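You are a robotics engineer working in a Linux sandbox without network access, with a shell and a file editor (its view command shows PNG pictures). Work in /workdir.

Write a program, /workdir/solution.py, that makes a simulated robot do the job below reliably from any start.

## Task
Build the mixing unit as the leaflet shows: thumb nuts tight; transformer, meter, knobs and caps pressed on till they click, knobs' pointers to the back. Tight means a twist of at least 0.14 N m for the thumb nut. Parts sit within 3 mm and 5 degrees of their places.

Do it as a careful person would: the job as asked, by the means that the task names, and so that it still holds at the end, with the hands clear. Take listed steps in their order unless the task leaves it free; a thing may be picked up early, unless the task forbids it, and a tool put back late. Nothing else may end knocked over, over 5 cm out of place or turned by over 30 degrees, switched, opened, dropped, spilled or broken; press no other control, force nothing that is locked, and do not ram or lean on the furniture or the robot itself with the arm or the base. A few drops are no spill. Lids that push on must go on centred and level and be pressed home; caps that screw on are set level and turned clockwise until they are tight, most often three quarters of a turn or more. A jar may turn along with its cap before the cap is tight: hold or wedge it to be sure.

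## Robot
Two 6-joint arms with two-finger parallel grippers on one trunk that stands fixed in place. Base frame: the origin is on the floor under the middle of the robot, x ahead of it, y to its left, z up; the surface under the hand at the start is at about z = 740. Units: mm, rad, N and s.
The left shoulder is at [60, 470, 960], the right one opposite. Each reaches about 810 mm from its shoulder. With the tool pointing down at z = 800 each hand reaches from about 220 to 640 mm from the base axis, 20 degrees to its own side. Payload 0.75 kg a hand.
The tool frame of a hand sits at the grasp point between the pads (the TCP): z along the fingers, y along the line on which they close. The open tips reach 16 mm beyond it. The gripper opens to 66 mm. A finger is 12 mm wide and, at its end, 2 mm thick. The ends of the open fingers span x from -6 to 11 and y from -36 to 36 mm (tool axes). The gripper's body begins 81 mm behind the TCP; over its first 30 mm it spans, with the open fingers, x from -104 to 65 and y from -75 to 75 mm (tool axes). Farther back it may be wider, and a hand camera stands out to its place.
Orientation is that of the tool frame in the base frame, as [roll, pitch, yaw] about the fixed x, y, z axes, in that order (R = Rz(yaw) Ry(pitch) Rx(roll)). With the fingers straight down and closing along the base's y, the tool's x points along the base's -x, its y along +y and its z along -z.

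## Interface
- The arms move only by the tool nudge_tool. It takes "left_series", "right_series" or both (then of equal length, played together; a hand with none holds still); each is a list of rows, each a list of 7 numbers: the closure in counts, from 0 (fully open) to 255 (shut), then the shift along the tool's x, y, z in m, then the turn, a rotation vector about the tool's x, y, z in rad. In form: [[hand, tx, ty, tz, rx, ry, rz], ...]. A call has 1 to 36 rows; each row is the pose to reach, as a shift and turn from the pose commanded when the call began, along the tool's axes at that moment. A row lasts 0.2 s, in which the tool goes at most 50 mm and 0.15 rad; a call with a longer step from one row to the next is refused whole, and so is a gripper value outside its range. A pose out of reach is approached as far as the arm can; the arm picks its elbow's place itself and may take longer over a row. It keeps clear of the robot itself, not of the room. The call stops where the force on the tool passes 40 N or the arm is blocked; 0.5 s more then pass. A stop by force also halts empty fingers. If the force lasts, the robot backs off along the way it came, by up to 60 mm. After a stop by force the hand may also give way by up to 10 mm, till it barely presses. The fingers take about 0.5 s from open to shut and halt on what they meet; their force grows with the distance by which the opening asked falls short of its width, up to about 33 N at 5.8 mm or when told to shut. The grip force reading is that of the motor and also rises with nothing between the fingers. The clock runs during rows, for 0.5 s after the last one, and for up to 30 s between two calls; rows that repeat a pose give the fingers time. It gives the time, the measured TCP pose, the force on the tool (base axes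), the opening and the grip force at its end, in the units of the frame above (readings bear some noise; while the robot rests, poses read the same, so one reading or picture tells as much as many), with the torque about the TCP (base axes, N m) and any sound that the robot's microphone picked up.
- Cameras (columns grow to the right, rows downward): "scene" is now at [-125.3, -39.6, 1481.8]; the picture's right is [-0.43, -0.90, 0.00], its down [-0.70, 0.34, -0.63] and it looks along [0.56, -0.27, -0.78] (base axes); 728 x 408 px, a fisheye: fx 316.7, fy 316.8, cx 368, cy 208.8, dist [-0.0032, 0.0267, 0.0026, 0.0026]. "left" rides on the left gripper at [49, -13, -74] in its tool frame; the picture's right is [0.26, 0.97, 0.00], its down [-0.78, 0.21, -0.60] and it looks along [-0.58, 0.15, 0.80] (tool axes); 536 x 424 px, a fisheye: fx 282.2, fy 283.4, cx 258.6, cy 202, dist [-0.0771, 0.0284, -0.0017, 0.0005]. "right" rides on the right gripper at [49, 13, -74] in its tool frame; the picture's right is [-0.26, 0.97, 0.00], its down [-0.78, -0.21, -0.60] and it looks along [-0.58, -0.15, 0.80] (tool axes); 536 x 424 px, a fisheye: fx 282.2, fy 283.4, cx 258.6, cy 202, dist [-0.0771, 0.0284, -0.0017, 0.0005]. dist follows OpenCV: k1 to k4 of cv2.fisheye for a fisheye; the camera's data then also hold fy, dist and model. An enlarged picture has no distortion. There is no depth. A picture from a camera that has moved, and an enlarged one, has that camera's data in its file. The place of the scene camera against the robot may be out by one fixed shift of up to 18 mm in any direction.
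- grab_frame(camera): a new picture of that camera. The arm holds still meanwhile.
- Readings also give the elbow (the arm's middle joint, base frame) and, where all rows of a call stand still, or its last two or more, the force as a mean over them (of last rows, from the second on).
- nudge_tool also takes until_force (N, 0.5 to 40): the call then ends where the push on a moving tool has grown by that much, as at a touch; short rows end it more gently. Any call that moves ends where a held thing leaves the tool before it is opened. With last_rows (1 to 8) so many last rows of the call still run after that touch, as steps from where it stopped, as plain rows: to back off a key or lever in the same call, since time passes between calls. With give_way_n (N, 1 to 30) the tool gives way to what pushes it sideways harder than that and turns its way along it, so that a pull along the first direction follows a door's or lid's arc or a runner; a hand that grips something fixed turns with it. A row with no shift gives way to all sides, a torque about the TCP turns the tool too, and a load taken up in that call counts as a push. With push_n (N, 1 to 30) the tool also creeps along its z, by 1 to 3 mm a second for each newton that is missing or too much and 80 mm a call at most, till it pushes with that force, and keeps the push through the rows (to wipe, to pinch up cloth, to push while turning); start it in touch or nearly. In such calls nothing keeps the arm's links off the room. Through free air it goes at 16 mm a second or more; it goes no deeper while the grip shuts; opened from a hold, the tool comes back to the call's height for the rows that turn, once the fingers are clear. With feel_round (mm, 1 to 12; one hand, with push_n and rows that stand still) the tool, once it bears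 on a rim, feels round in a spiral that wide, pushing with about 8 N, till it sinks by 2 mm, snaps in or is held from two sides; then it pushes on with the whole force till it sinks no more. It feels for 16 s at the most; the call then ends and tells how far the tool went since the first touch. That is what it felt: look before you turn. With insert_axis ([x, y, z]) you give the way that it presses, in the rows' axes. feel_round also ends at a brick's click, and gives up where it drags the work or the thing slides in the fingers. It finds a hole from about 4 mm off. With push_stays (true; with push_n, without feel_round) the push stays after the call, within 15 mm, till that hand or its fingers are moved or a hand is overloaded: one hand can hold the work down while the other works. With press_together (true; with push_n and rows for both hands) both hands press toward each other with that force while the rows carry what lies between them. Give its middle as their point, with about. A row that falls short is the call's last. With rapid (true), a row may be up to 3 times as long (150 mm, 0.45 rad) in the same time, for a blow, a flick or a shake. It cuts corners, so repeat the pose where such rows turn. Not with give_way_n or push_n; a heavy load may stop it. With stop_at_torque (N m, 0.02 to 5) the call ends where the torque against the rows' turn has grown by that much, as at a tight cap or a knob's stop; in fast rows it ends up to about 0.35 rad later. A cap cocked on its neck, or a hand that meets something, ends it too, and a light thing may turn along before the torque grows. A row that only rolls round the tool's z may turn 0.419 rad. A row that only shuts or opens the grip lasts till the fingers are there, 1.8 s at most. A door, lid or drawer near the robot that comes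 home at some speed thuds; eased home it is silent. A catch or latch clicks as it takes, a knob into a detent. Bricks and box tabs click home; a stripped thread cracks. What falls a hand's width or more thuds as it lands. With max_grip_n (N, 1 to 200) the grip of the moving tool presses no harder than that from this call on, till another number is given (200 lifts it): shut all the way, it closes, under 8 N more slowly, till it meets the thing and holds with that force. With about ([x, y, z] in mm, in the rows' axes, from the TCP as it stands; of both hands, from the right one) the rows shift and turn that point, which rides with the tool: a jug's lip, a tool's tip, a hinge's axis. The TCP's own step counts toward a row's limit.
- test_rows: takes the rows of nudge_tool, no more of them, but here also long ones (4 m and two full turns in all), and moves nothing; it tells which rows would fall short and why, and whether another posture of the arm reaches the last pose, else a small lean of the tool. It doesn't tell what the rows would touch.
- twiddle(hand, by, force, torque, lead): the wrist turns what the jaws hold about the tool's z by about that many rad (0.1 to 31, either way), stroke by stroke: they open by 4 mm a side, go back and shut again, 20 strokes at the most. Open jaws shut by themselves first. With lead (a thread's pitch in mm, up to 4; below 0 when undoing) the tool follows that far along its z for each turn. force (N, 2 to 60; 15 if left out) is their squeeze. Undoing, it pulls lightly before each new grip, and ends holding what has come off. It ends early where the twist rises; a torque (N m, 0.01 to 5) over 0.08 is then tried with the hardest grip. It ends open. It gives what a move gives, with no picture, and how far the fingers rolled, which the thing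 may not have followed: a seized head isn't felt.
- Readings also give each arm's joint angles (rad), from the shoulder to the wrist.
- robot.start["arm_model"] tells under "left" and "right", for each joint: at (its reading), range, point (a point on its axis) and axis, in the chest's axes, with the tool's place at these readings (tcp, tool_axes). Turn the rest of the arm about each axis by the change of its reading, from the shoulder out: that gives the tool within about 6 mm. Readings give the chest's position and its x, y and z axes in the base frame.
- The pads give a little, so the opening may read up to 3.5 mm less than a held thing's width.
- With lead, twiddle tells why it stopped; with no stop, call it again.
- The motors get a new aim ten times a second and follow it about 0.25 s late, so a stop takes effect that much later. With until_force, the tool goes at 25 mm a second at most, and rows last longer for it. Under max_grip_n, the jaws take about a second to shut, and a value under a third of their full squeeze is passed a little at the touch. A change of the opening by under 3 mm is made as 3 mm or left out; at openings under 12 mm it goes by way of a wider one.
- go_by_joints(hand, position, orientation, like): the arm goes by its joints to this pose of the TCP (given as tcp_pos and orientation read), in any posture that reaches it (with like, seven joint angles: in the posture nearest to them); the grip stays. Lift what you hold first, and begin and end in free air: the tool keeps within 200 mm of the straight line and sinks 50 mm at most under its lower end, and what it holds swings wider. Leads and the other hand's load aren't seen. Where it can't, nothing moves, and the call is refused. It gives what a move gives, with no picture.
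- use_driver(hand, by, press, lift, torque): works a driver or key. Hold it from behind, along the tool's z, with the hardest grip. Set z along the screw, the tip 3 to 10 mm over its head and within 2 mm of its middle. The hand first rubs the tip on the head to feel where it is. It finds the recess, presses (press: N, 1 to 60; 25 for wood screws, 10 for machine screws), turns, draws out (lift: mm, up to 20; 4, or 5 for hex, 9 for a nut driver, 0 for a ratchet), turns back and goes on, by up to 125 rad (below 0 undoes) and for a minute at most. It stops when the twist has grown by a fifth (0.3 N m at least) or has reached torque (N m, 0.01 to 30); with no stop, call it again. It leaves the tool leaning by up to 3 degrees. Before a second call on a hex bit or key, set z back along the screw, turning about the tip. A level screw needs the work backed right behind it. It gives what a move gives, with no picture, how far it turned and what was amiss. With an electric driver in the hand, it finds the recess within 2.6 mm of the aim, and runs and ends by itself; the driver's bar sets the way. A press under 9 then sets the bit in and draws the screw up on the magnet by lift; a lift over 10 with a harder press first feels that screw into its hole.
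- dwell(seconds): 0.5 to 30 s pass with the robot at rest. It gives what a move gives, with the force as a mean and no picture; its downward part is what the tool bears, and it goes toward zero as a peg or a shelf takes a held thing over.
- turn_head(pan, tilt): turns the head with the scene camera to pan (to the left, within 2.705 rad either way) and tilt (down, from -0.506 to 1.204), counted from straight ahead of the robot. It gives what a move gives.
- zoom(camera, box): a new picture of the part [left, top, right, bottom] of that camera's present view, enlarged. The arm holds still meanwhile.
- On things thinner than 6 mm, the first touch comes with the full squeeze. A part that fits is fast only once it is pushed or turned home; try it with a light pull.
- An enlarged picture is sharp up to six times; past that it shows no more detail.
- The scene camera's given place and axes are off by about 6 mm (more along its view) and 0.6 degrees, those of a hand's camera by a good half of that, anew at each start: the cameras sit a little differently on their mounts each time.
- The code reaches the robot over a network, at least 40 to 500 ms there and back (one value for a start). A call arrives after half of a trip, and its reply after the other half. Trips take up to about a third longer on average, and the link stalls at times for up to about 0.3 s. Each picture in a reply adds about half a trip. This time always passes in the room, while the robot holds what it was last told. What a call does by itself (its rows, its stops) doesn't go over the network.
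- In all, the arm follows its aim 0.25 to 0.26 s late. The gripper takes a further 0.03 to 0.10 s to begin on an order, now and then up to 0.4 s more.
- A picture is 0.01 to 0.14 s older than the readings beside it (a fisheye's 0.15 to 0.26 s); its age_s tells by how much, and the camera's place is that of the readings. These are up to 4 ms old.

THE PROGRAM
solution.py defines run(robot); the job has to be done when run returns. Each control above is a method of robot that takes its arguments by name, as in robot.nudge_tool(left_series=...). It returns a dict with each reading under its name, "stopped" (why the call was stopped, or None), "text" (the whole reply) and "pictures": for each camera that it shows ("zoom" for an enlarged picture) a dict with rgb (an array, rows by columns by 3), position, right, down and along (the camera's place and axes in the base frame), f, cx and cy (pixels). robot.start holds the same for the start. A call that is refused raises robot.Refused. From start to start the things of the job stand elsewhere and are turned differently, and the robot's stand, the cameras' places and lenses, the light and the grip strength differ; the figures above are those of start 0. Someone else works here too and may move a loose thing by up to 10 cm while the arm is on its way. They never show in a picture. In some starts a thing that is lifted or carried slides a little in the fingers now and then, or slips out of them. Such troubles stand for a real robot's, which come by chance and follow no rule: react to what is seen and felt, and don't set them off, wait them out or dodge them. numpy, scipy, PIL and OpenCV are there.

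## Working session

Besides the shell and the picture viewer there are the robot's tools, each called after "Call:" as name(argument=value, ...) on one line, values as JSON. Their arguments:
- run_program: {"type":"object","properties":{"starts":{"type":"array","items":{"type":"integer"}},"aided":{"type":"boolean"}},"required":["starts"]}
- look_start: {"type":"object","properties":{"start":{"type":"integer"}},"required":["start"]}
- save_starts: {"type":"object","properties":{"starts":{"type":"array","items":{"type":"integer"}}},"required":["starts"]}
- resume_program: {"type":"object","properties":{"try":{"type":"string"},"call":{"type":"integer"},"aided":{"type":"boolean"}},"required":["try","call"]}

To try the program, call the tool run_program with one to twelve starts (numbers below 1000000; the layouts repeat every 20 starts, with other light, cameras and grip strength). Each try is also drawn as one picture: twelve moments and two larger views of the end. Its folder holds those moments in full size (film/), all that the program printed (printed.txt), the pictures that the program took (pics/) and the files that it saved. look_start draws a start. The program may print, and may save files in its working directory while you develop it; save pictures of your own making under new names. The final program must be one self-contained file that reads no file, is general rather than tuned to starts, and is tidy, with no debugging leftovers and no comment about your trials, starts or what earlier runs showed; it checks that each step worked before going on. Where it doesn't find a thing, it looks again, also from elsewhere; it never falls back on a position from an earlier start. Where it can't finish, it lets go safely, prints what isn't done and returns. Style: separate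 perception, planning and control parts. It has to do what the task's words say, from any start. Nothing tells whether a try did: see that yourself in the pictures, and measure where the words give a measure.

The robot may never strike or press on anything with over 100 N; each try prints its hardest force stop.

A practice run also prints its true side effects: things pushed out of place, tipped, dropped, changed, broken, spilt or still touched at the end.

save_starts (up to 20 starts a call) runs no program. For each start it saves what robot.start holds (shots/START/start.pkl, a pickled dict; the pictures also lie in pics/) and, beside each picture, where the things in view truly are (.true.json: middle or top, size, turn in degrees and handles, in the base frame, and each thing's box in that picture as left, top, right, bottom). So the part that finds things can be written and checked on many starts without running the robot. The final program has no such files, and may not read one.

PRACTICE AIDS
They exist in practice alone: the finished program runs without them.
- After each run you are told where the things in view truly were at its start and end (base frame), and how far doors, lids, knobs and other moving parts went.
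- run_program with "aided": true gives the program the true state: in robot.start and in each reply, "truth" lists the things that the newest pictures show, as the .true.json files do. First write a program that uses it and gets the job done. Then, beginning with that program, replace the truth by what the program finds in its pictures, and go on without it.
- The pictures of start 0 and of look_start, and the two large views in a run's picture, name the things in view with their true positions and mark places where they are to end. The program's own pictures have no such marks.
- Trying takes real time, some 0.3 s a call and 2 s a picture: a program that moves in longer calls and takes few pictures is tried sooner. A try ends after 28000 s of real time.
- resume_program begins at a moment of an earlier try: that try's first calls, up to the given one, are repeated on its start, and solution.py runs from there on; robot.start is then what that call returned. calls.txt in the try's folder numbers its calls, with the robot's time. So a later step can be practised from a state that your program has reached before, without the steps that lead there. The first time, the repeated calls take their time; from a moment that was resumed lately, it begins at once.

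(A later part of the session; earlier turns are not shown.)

View /tmp/r69.png

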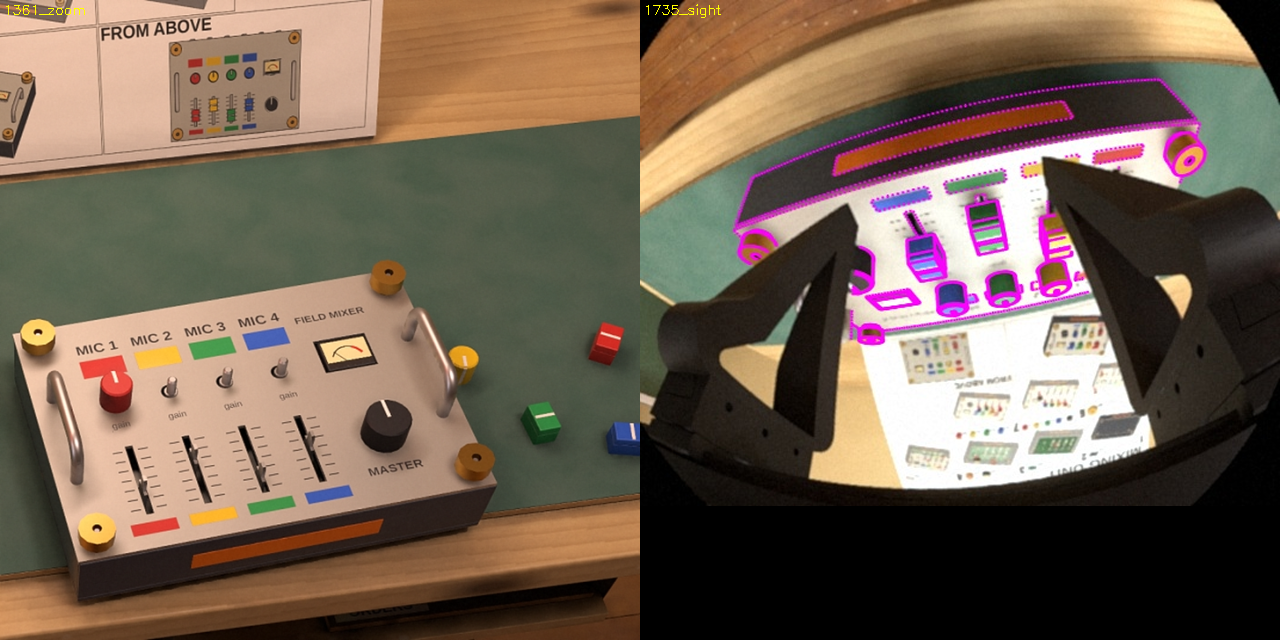

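```bash
cd /workdir && wc -l src/*.py && cat src/p_job.py
```

```text
   117 src/a_geometry.py
   121 src/b_shape.py
   294 src/c_things.py
   282 src/d_vision.py
    96 src/f_kinematics.py
    91 src/g_cameras.py
   198 src/h_control.py
    99 src/i_survey.py
   261 src/j_parts.py
   172 src/k_planning.py
   211 src/l_grips.py
   242 src/m_bench.py
   460 src/n_hand.py
   275 src/p_job.py
  2919 total
# =====================================================================================
# The job, step by step
# =====================================================================================

BOARD_PLACE, PANEL_PLACE = pose(p=(0, 0, BOARD_LEVEL)), pose(p=(0, 0, PANEL_LEVEL))
UPRIGHT_REACH = 573.0
FARTHEST_FORWARD, FARTHEST_RIGHT = 75.0, 70.0
TRIES = 6


class Job:
    def __init__(self, bench):
        self.bench, self.case, self.hand = bench, bench.case, bench.right
        self.troubled = False
        self.slid = np.zeros(3)
        self.mounted = {}
        self.clicked = set()

    def steps(self):
        """What is to be done, in the leaflet's order."""
        def fitting(step, seats):
            return [(f"the {seat.name} at {seat.place[:2, 3]}", partial(step, seat)) for seat in seats]

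        return ([(f"the {hand.name} hand's calibration", hand.calibrate) for hand in self.bench.hands]
                + [("the board", self.seat_board)] + fitting(self.press_on, BOARD_SEATS)
                + [("the panel", self.seat_panel)] + fitting(self.screw_on, NUT_SEATS)
                + fitting(self.press_on, KNOB_SEATS + CAP_SEATS) + [("the unit's return to its place", self.push_case_back)])

    def attempt(self, step):
        """Tries a step a few times; gives whether it got done."""
        for _ in range(TRIES):
            try:
                if self.troubled:
                    self.bench.recover()
                    self.troubled = False
                step()
                return True
            except (Trouble, self.bench.robot.Refused) as trouble:
                print(f"Trouble: {trouble}.")
                log('TROUBLE', trouble)
                self.troubled = True
        return False

    def stud_reach(self, T):
        """How far the right arm has to reach for the farthest stud of the case."""
        return np.linalg.norm((apply(T, np.c_[STUDS, np.zeros(4)]) - self.hand.arm.shoulder)[:, :2], axis=1).max()

    def slide_case(self, goal, way):
        """Has either hand slide the case along one of its axes."""
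        case, start, around = self.case, self.case.T, self.bench.obstacles()
        for hand in self.bench.hands[::-1]:
            for P in shoving_poses(case, way):
                if (can_reach_in(hand.arm, start @ P, FULL_OPENING, around)
                        and can_reach_in(hand.arm, goal @ P, FULL_OPENING, around[:2])):
                    hand.shove(case, goal, way, P)
                    self.slid += (inv(start) @ case.T)[:3, 3]
                    return
        raise Trouble("the case is out of reach")

    def draw_case_near(self, way=-EX, limit=FARTHEST_FORWARD):
        """Slides the case till the upright right hand reaches all of its studs, but not off the mat."""
        mat = self.bench.mat
        for _ in range(3):
            square = pose(mat[:3, :3], self.case.T[:3, 3])
            for needed in range(0, 200, 2):
                goal = square @ pose(p=way * needed)
                place = (inv(mat) @ goal)[:3, 3]
                if way @ place > limit or (place[0] < 22 and self.stud_reach(goal) < UPRIGHT_REACH):
                    break
            log('case needs', needed, way)
            if needed < 14:
                return
            self.slide_case(goal, way)

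    def push_case_back(self):
        for axis in (EY, EX):
            if -axis @ self.slid > 15:
                self.slide_case(self.case.T @ pose(p=-axis * self.slid), axis)
        if self.slid.min() < -30:
            raise Trouble("the unit did not slide back")

    def plan_move(self, hand, fixture, grips, start, goal):
        around = self.bench.obstacles(fixture)
        return next(carries(hand.arm, start, grips, seat_goals(goal, 2 * np.pi),
                            around + [(fixture.shape, start)], around + [(fixture.shape, goal)]), None)

    def plan_board(self, start):
        return self.plan_move(self.hand, self.bench.board, board_grips("right"), start, self.case.T @ BOARD_PLACE)

    def bring_board_near(self, cost):
        """Has the left hand set the board down where the right hand takes it at less than this cost, if it can."""
        bench, board = self.bench, self.bench.board
        options = []
        for shift in grid([0, -15, -30, -45], [-30, -45, -60, -85], [0]):
            T = shifted(board.T, bench.mat[:3, :3] @ shift)
            if distance_to(bench.things(board), footprint(board, T)) > 8:
                first, second = self.plan_move(bench.left, board, board_grips("left"), board.T, T), self.plan_board(T)
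                if first and second and second.cost < cost:
                    options.append((0.5 * first.cost + second.cost, first))
        if options:
            plan = min(options, key=lambda option: option[0])[1]
            log('near', plan.goal[:2, 3] - board.T[:2, 3], angle_between(plan.grip.G[:3, 2], -EZ) / DEG)
            bench.left.take(board, plan.grip)
            bench.left.put_down(plan.goal)

    def lower_into_case(self, fixture, plan, place, entry, clearance, aside):
        hand = self.hand
        log('grip', plan.cost, angle_between(plan.grip.G[:3, 2], -EZ) / DEG)
        hand.take(fixture, plan.grip)
        hand.carry_to(shifted(plan.goal, aside))
        hand.sight(self.case, hand.check_hold()[0])
        hand.enter_fixture(place, entry, clearance, aside)
        hand.let_go()
        self.bench.fixtures.remove(fixture)
        self.case.shape.add(fixture.shape, place[:3, 3])
        self.case.shape.drop_covered_edges()

    def seat_board(self):
        board = self.bench.board
        self.draw_case_near()
        plan = self.plan_board(board.T)
        if not plan or plan.cost > 1.7:
            self.bring_board_near(plan.cost - 0.3 if plan else np.inf)
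            plan = self.plan_board(board.T)
        if not plan:
            raise Trouble("the board is out of reach")
        self.lower_into_case(board, plan, BOARD_PLACE, PEG_TOP - BOARD_LEVEL, 4.5, EZ * 18)

    def seat_panel(self):
        panel = self.bench.panel
        self.draw_case_near()
        plan = self.plan_move(self.hand, panel, panel_grips(), panel.T, self.case.T @ PANEL_PLACE)
        if not plan:
            raise Trouble("the panel is out of reach")
        self.lower_into_case(panel, plan, PANEL_PLACE, STUD_TOP - PANEL_LEVEL + 0.7, 9.5, np.array([15, 90, 18]))

    def plan_fit(self, part, seat, leans):
        if part.tilt > STEEP:
            return None
        goals = seat_goals(self.case.T @ seat.place, part.kind.period)
        grips = part_grips(part, leans)
        return next(carries(self.hand.arm, part.T, grips, goals, self.bench.obstacles(), self.bench.obstacles(part)), None)

    def relays(self, part, T):
        """The ways for either hand to take a part that lies at T and leave it on a free spot, the best first."""
        bench, moved = self.bench, Part(part.kind, part.colour, T)
        spots = free_spots(self.hand.arm, bench.mat, bench.things(part), moved.centre)
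        around = bench.obstacles(part)
        return heapq.merge(*(carries(hand.arm, T, chain(part_grips(moved, TURNING_LEANS), end_grips(moved)),
                                     resting_goals(part.kind, spots), around + [(part.shape, T)], around)
                             for hand in bench.hands), key=lambda plan: plan.cost)

    def plan_relay(self, part):
        """A move that leaves a part upright, or else one after which it can be set upright."""
        tried = []
        for plan in islice(self.relays(part, part.T), 300):
            if stands(plan.goal):
                return plan
            if len(tried) < 12 and all(gap(plan.goal, other.goal)[1] > 0.6 for other in tried[-4:]):
                tried.append(plan)
                if any(stands(after.goal) for after in islice(self.relays(part, plan.goal), 1)):
                    return plan
        if not tried:
            raise Trouble(f"the {part.name} is out of reach")
        return tried[np.random.randint(len(tried))]

    def make_ready(self, seat):
        """Has a part laid anew till the right hand can take it for its seat; gives the part and the plan for that."""
        for moves in range(7):
            part = self.bench.find(seat)
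            plan = self.plan_fit(part, seat, UPRIGHT_LEANS[:None if moves else 3])
            if plan:
                return part, plan
            if self.bench.inspect_neighbours(part):
                continue
            plan = self.plan_relay(part)
            log('relay', part.name, plan.hand, round(plan.cost, 2), [round(angle_between((T @ plan.grip.G)[:3, 2], -EZ) / DEG) for T in (part.T, plan.goal)], plan.goal[:3, 3], plan.goal[2, 2])
            hand = getattr(self.bench, plan.hand)
            hand.take(part, plan.grip)
            hand.put_down(plan.goal)
        raise Trouble(f"the {seat.name} does not come to stand within reach")

    def set_on(self, seat):
        """Fetches a part for a seat that has none yet, and sets it on."""
        hand = self.hand
        if seat in self.mounted:
            self.mounted[seat].T = self.case.T @ seat.place
            return
        part, plan = self.make_ready(seat)
        log('fit', part.name, round(plan.cost, 2), round(angle_between(plan.grip.G[:3, 2], -EZ) / DEG))
        hand.take(part, plan.grip)
        clicks = hand.arm.clicks
        hand.enter_part(seat, inv(self.case.T) @ plan.goal)
        self.mounted[seat] = part
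        if hand.arm.clicks > clicks:
            self.clicked.add(seat)
        hand.let_go()

    def standing(self, seat, expected=np.inf):
        """How high the part on a seat stands over its place; more than is expected has to show from all sides.

        One that has not clicked and can't be seen there is lost.
        """
        bench, hand, part = self.bench, self.hand, self.mounted[seat]
        middle = apply(self.case.T @ seat.place, part.kind.middle)
        views = (plan_view(hand.arm, hand.camera.mount, middle, bench.obstacles(), side) for side in (-EX, EY, -EY))
        here, heights = hand.arm.tool, []
        for T in chain([here] * (norm(here[:3, 3] - middle) < 90), (T for T in views if T is not None)):
            if T is not here:
                hand.travel(T)
                hand.arm.open_to(50)
            offset = hand.look_at_mounted(part, seat)
            heights += [] if offset is None else [offset[2, 3]]
            if heights and heights[-1] < expected:
                break
        if heights or seat in self.clicked:
            return min(heights, default=0.0)
        bench.parts.remove(self.mounted.pop(seat))
        bench.lost_at = middle
        raise Trouble(f"the {part.name} has not stayed on its seat")

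    def join(self, seat):
        part = self.mounted[seat]
        self.bench.parts.remove(part)
        self.bench.open_seats.remove(seat)
        self.case.shape.add(part.shape, seat.place[:3, 3])

    def press_on(self, seat):
        self.draw_case_near()
        self.set_on(seat)
        if seat not in self.clicked and self.hand.press_top(self.mounted[seat], self.standing(seat)):
            self.clicked.add(seat)
        limit = min(seat.entry - 1, 2.5) if seat in self.clicked else 0.6
        if self.standing(seat, limit) > limit:
            self.clicked.discard(seat)
            raise Trouble(f"the {seat.name} has not gone home")
        self.join(seat)

    def screw_on(self, seat):
        self.draw_case_near()
        self.draw_case_near(-EY, FARTHEST_RIGHT)
        free = 0.0 if seat in self.mounted else NUT_FREE_RUN
        self.set_on(seat)
        self.standing(seat)
        self.hand.screw_down(self.mounted[seat], free)
        if self.standing(seat, 2.5) > 2.5:
            raise Trouble("the thumb nut has seized before it is down")
        self.join(seat)

    def leave(self):
        """Puts down what the hands still hold, and takes them clear."""
        self.attempt(lambda: [hand.park() for hand in self.bench.hands])


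def run(robot):
    robot = wrapped(robot)
    bench = Bench(robot)
    try:
        bench.survey()
    except Trouble as trouble:
        print(f"Nothing is done: {trouble}.")
        return
    carry_out(Job(bench), 0)


def carry_out(job, first):
    steps = job.steps()
    for k in range(first, len(steps)):
        log('STEP', k, steps[k][0])
        if not job.attempt(steps[k][1]):
            print(f"Not done: {steps[k][0]} and the {len(steps) - k - 1} steps after it.")
            break
        checkpoint(f's{k}', job)
    job.leave()
    log('END', k)
```

```bash
cd /workdir && cat src/l_grips.py src/k_planning.py
```

```text
# =====================================================================================
# Planning: how to hold a thing, where to put it down, and from where to look at it
# =====================================================================================

HOVER, FINGER_GAP = 38.0, 9.0
UPRIGHT_LEANS = np.array([0, 12, -12, 24, -24, 34]) * DEG
TURNING_LEANS = np.outer([1, -1], [0, 12, 24, 34, 42, 49, 56, 64, 75, 90, 110, 130, 150, 180]).ravel()[1:-1] * DEG
Plan = namedtuple("Plan", "cost hand grip goal")


class Grip:
    """The pose G of the tool in the frame of the thing that it holds, the pose in which it comes to it, and the width.

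    The fingers come so many spare mm wider than that, and sink by so much more before they shut. Its rests are the
    turns in which the thing may be put down, each with a cost: upright, so near to it that it tips up, or lying.
    """

    spares, sink = (13, 8), 0.0

    def __init__(self, point, yaw, lean, width, cost=0.0, depth=0.0):
        R = tool_axes(yaw, lean, yaw)
        self.G = self.coming = pose(R, point + R[:, 2] * depth - R @ PAD)
        self.width, self.cost = width, cost
        self.rests = [(rz(yaw) @ ry(tilt * DEG) @ rz(-yaw), cost)
                      for tilt, cost in ((0, 0), (14, 0.2), (-14, 0.2), (90, 4), (-90, 4))]
        self.opening = None

    def variants(self, up):
        """The grip itself and, where its fingers would close aslant, one that comes more level and rights the thing."""
        yield self
        line = self.G[:3, 1]
        if 4 * DEG < abs(np.arcsin(line @ up)) < 30 * DEG:
            other = copy.copy(self)
            turn = unit(np.cross(up, line)) * np.clip(np.arcsin(line @ up), -13 * DEG, 13 * DEG)
            other.coming, other.cost = turned(self.G, rot(turn), apply(self.G, PAD)), self.cost + 0.4
            yield other


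def board_grips(name):
    """Grips on flat bodies nearly level with the board's middle, across which it can't swing."""
    point, width = ((*MASTER_AT, 5.5), 15.7) if name == "right" else ((-14, CHANNELS["red"], 6.5), 11.7)
    for lean in np.arange(-32, 37, 4) * DEG:
        for yaw in (0, np.pi):
            yield Grip(point + EZ * 4 * abs(lean), yaw, lean, width)


def panel_grips():
    """Grips with the tips down on the plate, on the right handle's front leg, which leans flat against the lower finger."""
    for lean, cost in ((10, 0.0), (0, 0.15), (20, 0.15), (-10, 0.4)):
        grip = Grip(np.array([-32.5, -117, 7.5]), 0.0, lean * DEG, 8.0, cost)
        grip.G = grip.coming = turned(grip.G, rx(TAPER), apply(grip.G, PAD))
        grip.spares, grip.sink = (9,), 6.0
        yield grip


def shoving_poses(case, way):
    """Poses of the open fingers 12 mm short of a wall of the case, first those that don't wedge on its rim."""
    half = abs(way[:2]) @ case.size / 2
    pulls = [(half - 3, -11), (half - 3, 0), *((-half, lean) for lean in (-11, 0, 12, 24, 36))]
    pushes = [(-half, lean) for lean in (20, 30, 10, 38, 46)]
    yaw, options = (0.0, pulls) if way[0] < 0 else (heading(way), pushes)
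    for wall, lean in options:
        poses = (Grip(way * (wall - back) + EZ * 32, yaw, lean * DEG, 0.0).G for back in range(12, 50))
        yield from islice((P for P in poses if finger_room(P, FULL_OPENING, [(case.shape, np.eye(4))]) > 11), 1)


def part_grips(part, leans):
    """Grips on the sides of a part, leaning about the line on which the fingers close.

    A knob has twenty flats, and a corner at its pointer. Held by the corners it would turn in the fingers.
    """
    kind = part.kind
    first = 9 * DEG if part.period else heading(part.T[2, :3])
    spins = first + np.arange(0, 360, (9 if part.tilt > STEEP else 18) if kind.is_round else 90) * DEG
    deepest = min(4.0, kind.middle[2] - 5)
    for spin in spins:
        crosswise = kind.period > 0 and abs(np.cos(spin)) < 0.45
        width = kind.size[0 if crosswise else 1]
        for lean in leans:
            for less in (0, 2.2, 4.4):
                cost = 0.06 * less ** 2 + 0.25 * crosswise
                yield from Grip(kind.middle, spin, lean, width, cost, deepest - less).variants(part.T[2, :3])


def end_grips(part):
    """Grips on the ends of a round part that lies on its side, which serve to get it out of a tight place."""
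    for axis in (EZ, -EZ) if part.kind.is_round and part.tilt > STEEP else ():
        ahead = unit(np.cross(axis, part.T[2, :3]))
        lying = pose(np.c_[ahead, axis, np.cross(ahead, axis)], EZ * part.kind.height / 2)
        for lean, less in grid(UPRIGHT_LEANS, [0, 3, 5.5, 7.5]):
            grip = Grip(np.zeros(3), 0.0, lean, part.kind.height, 0.5 + 0.03 * less ** 2, 5 - less)
            grip.G = grip.coming = lying @ grip.G
            grip.rests = [(lying[:3, :3].T, 4)]
            yield grip


def as_held(grip, T):
    """Where a thing that lay at T in the tool's frame lies once the fingers have squared it and drawn it between them."""
    point = apply(grip.G, PAD)
    T = turned(T, turn_onto(T[:3, :3] @ grip.G[:3, 1], EY), apply(T, point))
    return shifted(T, -EY * apply(T, point)[1])


def way_up(T):
    """The direction nearest to straight up in which the open fingers leave what is between them."""
    return unit(EZ - T[2, 1] * T[:3, 1])


def awkwardness(arm, poses):
    """A cost for each pose of the tool: it grows with the lean, the stretch of the arm and the turn of the wrist."""
    wrists = poses[:, :3, 3] - poses[:, :3, 2] * HAND + EZ * HOVER - arm.shoulder
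    stretch = np.linalg.norm(wrists, axis=1)
    lean = np.arccos(np.clip(-poses[:, 2, 2], -1, 1))
    turn = wrap(np.arctan2(-poses[:, 0, 1], poses[:, 1, 1]) - np.arctan2(wrists[:, 1], wrists[:, 0]))
    cost = 0.2 * lean + (lean / 0.8) ** 2 + 0.03 * turn ** 2 + (np.maximum(stretch - 550, 0) / 60) ** 2
    return np.where((stretch < WRIST_REACH) & (lean < 1.0), cost, np.inf)


def can_reach_in(arm, T, opening, obstacles):
    """Whether the open hand can come down to a pose."""
    poses = [shifted(T, way_up(T) * height) for height in (0, 12, HOVER)]
    return (all(joint_room(arm, P) > 0 for P in poses)
            and all(finger_room(P, opening, obstacles, 3) > 2.2 and arm_room(arm, P, obstacles, 11) > 10 for P in poses))


def clear_above(T, opening, obstacles):
    """The pose over a grip at which the fingers are well clear of everything."""
    poses = [shifted(T, way_up(T) * height) for height in np.arange(HOVER, 90, 8)]
    return next((P for P in poses if finger_room(P, opening, obstacles) > 13), poses[-1])


def carries(arm, start, grips, goals, around_start, around_goal):
    """The grips and goals with which the arm can take a thing from its start and leave it, the best first.

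    goals gives, for a grip, the poses at which the thing may be left and their costs.
    """
    options = []
    for grip in grips:
        taking = grip.cost + awkwardness(arm, (start @ grip.coming)[None])[0]
        if np.isfinite(taking):
            poses, costs = goals(grip)
            costs = costs + taking + awkwardness(arm, poses @ grip.G)
            options += [(costs[i], grip, poses[i]) for i in np.argsort(costs)[:60] if np.isfinite(costs[i])]
    for cost, grip, goal in sorted(options, key=lambda option: option[0]):
        if grip.opening is None:
            grip.opening = next((grip.width + spare for spare in grip.spares
                                 if can_reach_in(arm, start @ grip.coming, grip.width + spare, around_start)), 0)
        if grip.opening and can_reach_in(arm, goal @ grip.G, grip.width + FINGER_GAP, around_goal):
            yield Plan(cost, arm.name, grip, goal)


def seat_goals(seat, period):
    """A seat in each of the turns that are as good."""
    poses = np.array([seat @ pose(rz(spin)) for spin in np.arange(0, 6.28, period or 20 * DEG)])
    return lambda grip: (poses, np.zeros(len(poses)))


def footprint(fixture, T):
    """Points that cover the underside of the case, the board or the panel."""
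    a, b = np.array(fixture.size) / 2
    return apply(T, grid(np.linspace(-a, a, 19), np.linspace(-b, b, 27), [5]))


def free_spots(arm, mat, things, near):
    """Clear places on the mat in easy reach of an arm, with a cost that grows as they are cramped or far from a point."""
    points = apply(mat, grid(np.arange(-145, 150, 10), np.arange(-410, 420, 10), [0]))
    reach = np.linalg.norm((points - arm.shoulder)[:, :2], axis=1)
    points = points[(reach > 280) & (reach < 572)]
    room = np.min([shape.distance(apply(inv(T), points + EZ * 6)) for shape, T in things], 0)
    costs = np.maximum(55 - room, 0) / 40 + np.linalg.norm(points - near, axis=1) / 250
    spots = []
    for i in np.argsort(costs):
        if len(spots) < 7 and room[i] > 26 and all(norm(points[i] - other) > 35 for other, _ in spots):
            spots.append((points[i], costs[i]))
    return spots


def stands(T):
    return T[2, 2] > 0.9


def resting_goals(kind, spots):
    """A part on free spots, in each of a grip's rests."""
    def goals(grip):
        poses, costs = [], []
        for R, cost in grip.rests:
            T = pose(R, -R @ kind.middle * (1, 1, 0) - EZ * (kind.skin @ R.T)[:, 2].min())
            for spot, cramp in spots:
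                poses.append(pose(p=spot) @ YAWS @ T)
                costs.append(np.full(len(YAWS), cost + cramp))
        return np.concatenate(poses), np.concatenate(costs)
    return goals


YAWS = np.array([pose(rz(yaw)) for yaw in np.arange(0, 360, 24) * DEG])


def plan_view(arm, mount, point, obstacles, side=None, distance=138.0, slant=32 * DEG, through=(14, 0, 16)):
    """A free pose from which the hand's camera sees a point at about this slant, from a given side or from any."""
    poses = np.array([view_pose(mount, point, distance, tool_axes(yaw, lean * DEG, yaw + aside * DEG), through)
                      for yaw in np.arange(0, 360, 20) * DEG for lean in (0, 12, 24, 36) for aside in (0, 60, -60, 180)])
    to_eye = unit(poses[:, :3, :3] @ mount[:3, 3] + poses[:, :3, 3] - point)
    if side is None:
        off = np.arccos(to_eye[:, 2]) - slant
    else:
        off = np.arccos(np.clip(to_eye @ (unit(side * (1, 1, 0)) * np.sin(slant) + EZ * np.cos(slant)), -1, 1))
    costs = 0.5 * awkwardness(arm, poses) + 6 * off ** 2
    return next((poses[i] for i in np.argsort(costs)
                 if np.isfinite(costs[i]) and is_free(arm, poses[i], 50, obstacles, 15)), None)


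# =====================================================================================
# Planning: what an arm can reach without touching anything, and the way there
# =====================================================================================

WRIST_REACH = 596.0
CRUISE_HEIGHT, CRUISE_ROOM = 890.0, 24.0
JOINT_MARGIN = np.array([0.1, 0.04, 0.1, 0.1, 0.1, 0.15])


def finger_skin():
    """Rows of x, z and outward distance that cover a finger."""
    rows = []
    for z in (TIP, 14, 10, 5, 0, -7, -15, -25, -35, -46, -58, -70):
        front = np.interp(z, (-81, -46, -30, TIP), (22, 28, 18.3, 9.1))
        back = np.interp(z, (-50, TIP), (-25, -1))
        thick = np.interp(z, (-30, TIP), (18.4, 1.6))
        rows += [(x, z, outward) for x in np.linspace(back, front, 3 if z > -10 else 5) for outward in (0, thick)]
    return np.array(rows)


FINGER_SKIN = finger_skin()
RAIL = grid([-26, 0, 26], np.linspace(-76, 76, 11), [-73, -103])
BRACKET = grid(np.linspace(-121, -40, 6), [-26, 0, 26], [-93, -116, -140])
CAMERA = grid([45, 65], [-27, 0, 27], [-68, -97])
HAND_SKIN = np.vstack([RAIL, BRACKET, CAMERA])


def finger_points(opening):
    return np.hstack([finger_point(side, opening, *FINGER_SKIN.T) for side in (1, -1)]).T


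def distance_to(obstacles, points, near=60.0):
    """The least distance from the points to the obstacles, up to near."""
    least = near
    for shape, T in obstacles:
        local = (points - T[:3, 3]) @ T[:3, :3]
        close = local[((local > shape.bounds[0] - least) & (local < shape.bounds[1] + least)).all(1)]
        if len(close):
            least = min(least, shape.distance(close).min())
    return least


def arm_room(arm, T, obstacles, near=30.0):
    """The room left round the body of the hand and the forearm when the tool is at T."""
    elbow, wrist = arm.linkage.frames(arm.linkage.inverse(T))[0][2:4]
    links = np.vstack([np.linspace(elbow, wrist, 13), np.linspace(wrist, apply(T, (0, 0, -125)), 4)])
    return min(distance_to(obstacles, apply(T, HAND_SKIN), near), distance_to(obstacles, links, near + 38) - 38)


def arm_blockers(arm):
    """Rough shapes for what an arm hides from the head."""
    joints, _, T = arm.linkage.frames(arm.joints)
    chain = [joints[0] - EZ * 150, joints[0], joints[2], joints[3], apply(T, (0, 0, -90))]
    blockers = [(hand_shape(arm.opening), arm.tool, -4.0)]
    for a, b in zip(chain, chain[1:]):
        link = Shape(1e3)
        link.cylinder(0, 0, -40, norm(b - a) + 40, 105)
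        blockers.append((link, pose(turn_onto(EZ, b - a), a), 0.0))
    return blockers


def finger_room(T, opening, obstacles, near=30.0):
    return distance_to(obstacles, apply(T, finger_points(opening)), near)


def joint_room(arm, T):
    """How far, in rad, a pose is from the ends of the joints' ranges; negative where it is out of reach."""
    T = shifted(T, arm.linkage.shoulder - arm.shoulder)
    spare = WRIST_REACH - norm(arm.linkage.wrist_offset(T))
    if spare < 0:
        return spare
    q = arm.linkage.inverse(T)
    return min((q - JOINT_RANGE[:, 0] - JOINT_MARGIN).min(), (JOINT_RANGE[:, 1] - q - JOINT_MARGIN).min(),
               q[4] - 0.3, 1.7 - abs(q[3]))


def is_free(arm, T, opening, obstacles, room):
    return (joint_room(arm, T) > 0 and arm_room(arm, T, obstacles, room) >= room
            and finger_room(T, opening, obstacles, room) >= room)


def free_turn(arm, T, centre, sense, obstacles):
    """How far the hand can turn about the upright through a point; sense is 1 for clockwise and -1 for the other way."""
    def is_blocked(P):
        return abs(arm.linkage.inverse(P)[5]) > 2.8 or arm_room(arm, P, obstacles, 12) < 12

    angles = sense * np.arange(0, 5.8, 0.1)
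    return next((a for a, b in zip(angles, angles[1:]) if is_blocked(turned(T, rz(-b), centre))), angles[-1])


def bearing(arm, point):
    return heading(point - arm.linkage.shoulder)


def view_pose(mount, point, distance, R, through=(14, 0, 16)):
    """The tool's pose at which its camera sees a point from this far, in line with a point of the tool."""
    eye = mount[:3, 3]
    return pose(R, point - R @ (eye + unit(through - eye) * distance))


def drawn_in(arm, towards, radius, height):
    return pose(tool_axes(towards), (arm.linkage.shoulder + rz(towards) @ (radius, 0, 0)) * (1, 1, 0) + EZ * height)


def way_room(arm, start, goal, obstacles, load):
    """The least room for the arm, and for the fingers with their load, along the joints' straight way."""
    a, b = arm.calibration.joints_for(start), arm.calibration.joints_for(goal)
    shift, turn = gap(start, goal)[0], np.abs(b - a).max()
    carried = np.vstack([finger_points(arm.opening), *load])
    return np.min([(arm_room(arm, T, obstacles, 40), distance_to(obstacles, apply(T, carried), 40))
                   for T in map(arm.calibration.true_pose, np.linspace(a, b, int(np.ceil(max(shift / 15, turn / 0.12))) + 1))], 0)


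def raised(arm, T, height):
    """A pose lifted to a height, and drawn towards the shoulder as far as the arm needs that."""
    T = shifted(T, EZ * max(height - T[2, 3], 0))
    inward = unit((arm.shoulder - T[:3, 3]) * (1, 1, 0))
    return next((P for P in (shifted(T, inward * d) for d in range(0, 50, 8)) if joint_room(arm, P) > 0), T)


def way_out(arm, T, height, obstacles, load):
    """Poses that lead up from T, to this height at least, and away from the walls, till there is room to swing."""
    for level in (height, T[2, 3] + 30, CRUISE_HEIGHT):
        P = raised(arm, T, max(level, height))
        if way_room(arm, P, P, obstacles, load).min() > CRUISE_ROOM + 4:
            return [P]
    aside = (shifted(P, rz(towards) @ (36, 0, 15)) for towards in np.arange(8) * np.pi / 4)
    return [P, max((Q for Q in aside if joint_room(arm, Q) > 0), default=P,
                   key=lambda Q: min(arm_room(arm, Q, obstacles, 60), finger_room(Q, arm.opening, obstacles, 60)))]


def route(arm, goal, obstacles, load=()):
    """Poses that lead from where the arm is up into free air, across, and down to the goal; or None."""
    ends = (arm.tool, goal)
    near = [drawn_in(arm, bearing(arm, T[:3, 3]), 270, 960) for T in ends]
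    middle = drawn_in(arm, arm.linkage.sense * 50 * DEG, 400, 950)
    best = (0.55, None)
    for height, stops in [(0, []), (CRUISE_HEIGHT, []), (CRUISE_HEIGHT + 40, []),
                          *((CRUISE_HEIGHT, stops) for stops in ([middle], near[:1], near[1:], near))]:
        up, down = (way_out(arm, T, height, obstacles, load) for T in ends)
        across = [up[-1], *stops, down[-1]]
        needed = np.clip(0.85 * np.min([way_room(arm, T, T, obstacles, load) for T in (up[-1], down[-1])], 0), 3, CRUISE_ROOM)
        share = np.min([way_room(arm, a, b, obstacles, load) / needed for a, b in zip(across, across[1:])])
        if share > best[0]:
            best = (share, [*up, *stops, *down[::-1], goal])
        if share >= 1:
            break
    return best[1]


def calibration_views(arm, mount, targets, obstacles, count):
    """Pairs of a target and a pose that sees it, in postures as unlike each other as can be."""
    random = np.random.default_rng(0)
    views = []
    for tries in range(6000):
        if tries > 500 and len(views) > 60:
            break
        target = targets[random.integers(len(targets))]
        point = target.T[:3, 3] + EZ * 15
        ahead = bearing(arm, point)
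        R = tool_axes(ahead + random.uniform(-2.6, 2.6), random.uniform(0, 40 * DEG), random.uniform(-np.pi, np.pi))
        T = view_pose(mount, point, random.uniform(200, 330), R)
        steep = unit(apply(T, mount[:3, 3]) - point)[2] > 0.62
        if steep and is_free(arm, T, FULL_OPENING, obstacles, 45):
            views.append((target, T))
    joints = np.array([arm.linkage.inverse(T) for _, T in views]) * (2, 2, 1.5, 1, 1, 0.4)
    chosen = [int(np.linalg.norm(joints - joints.mean(0), axis=1).argmin())]
    while len(chosen) < min(count, len(views)):
        chosen.append(int(np.linalg.norm(joints[:, None] - joints[chosen], axis=2).min(1).argmax()))
    return [views[i] for i in chosen]
```

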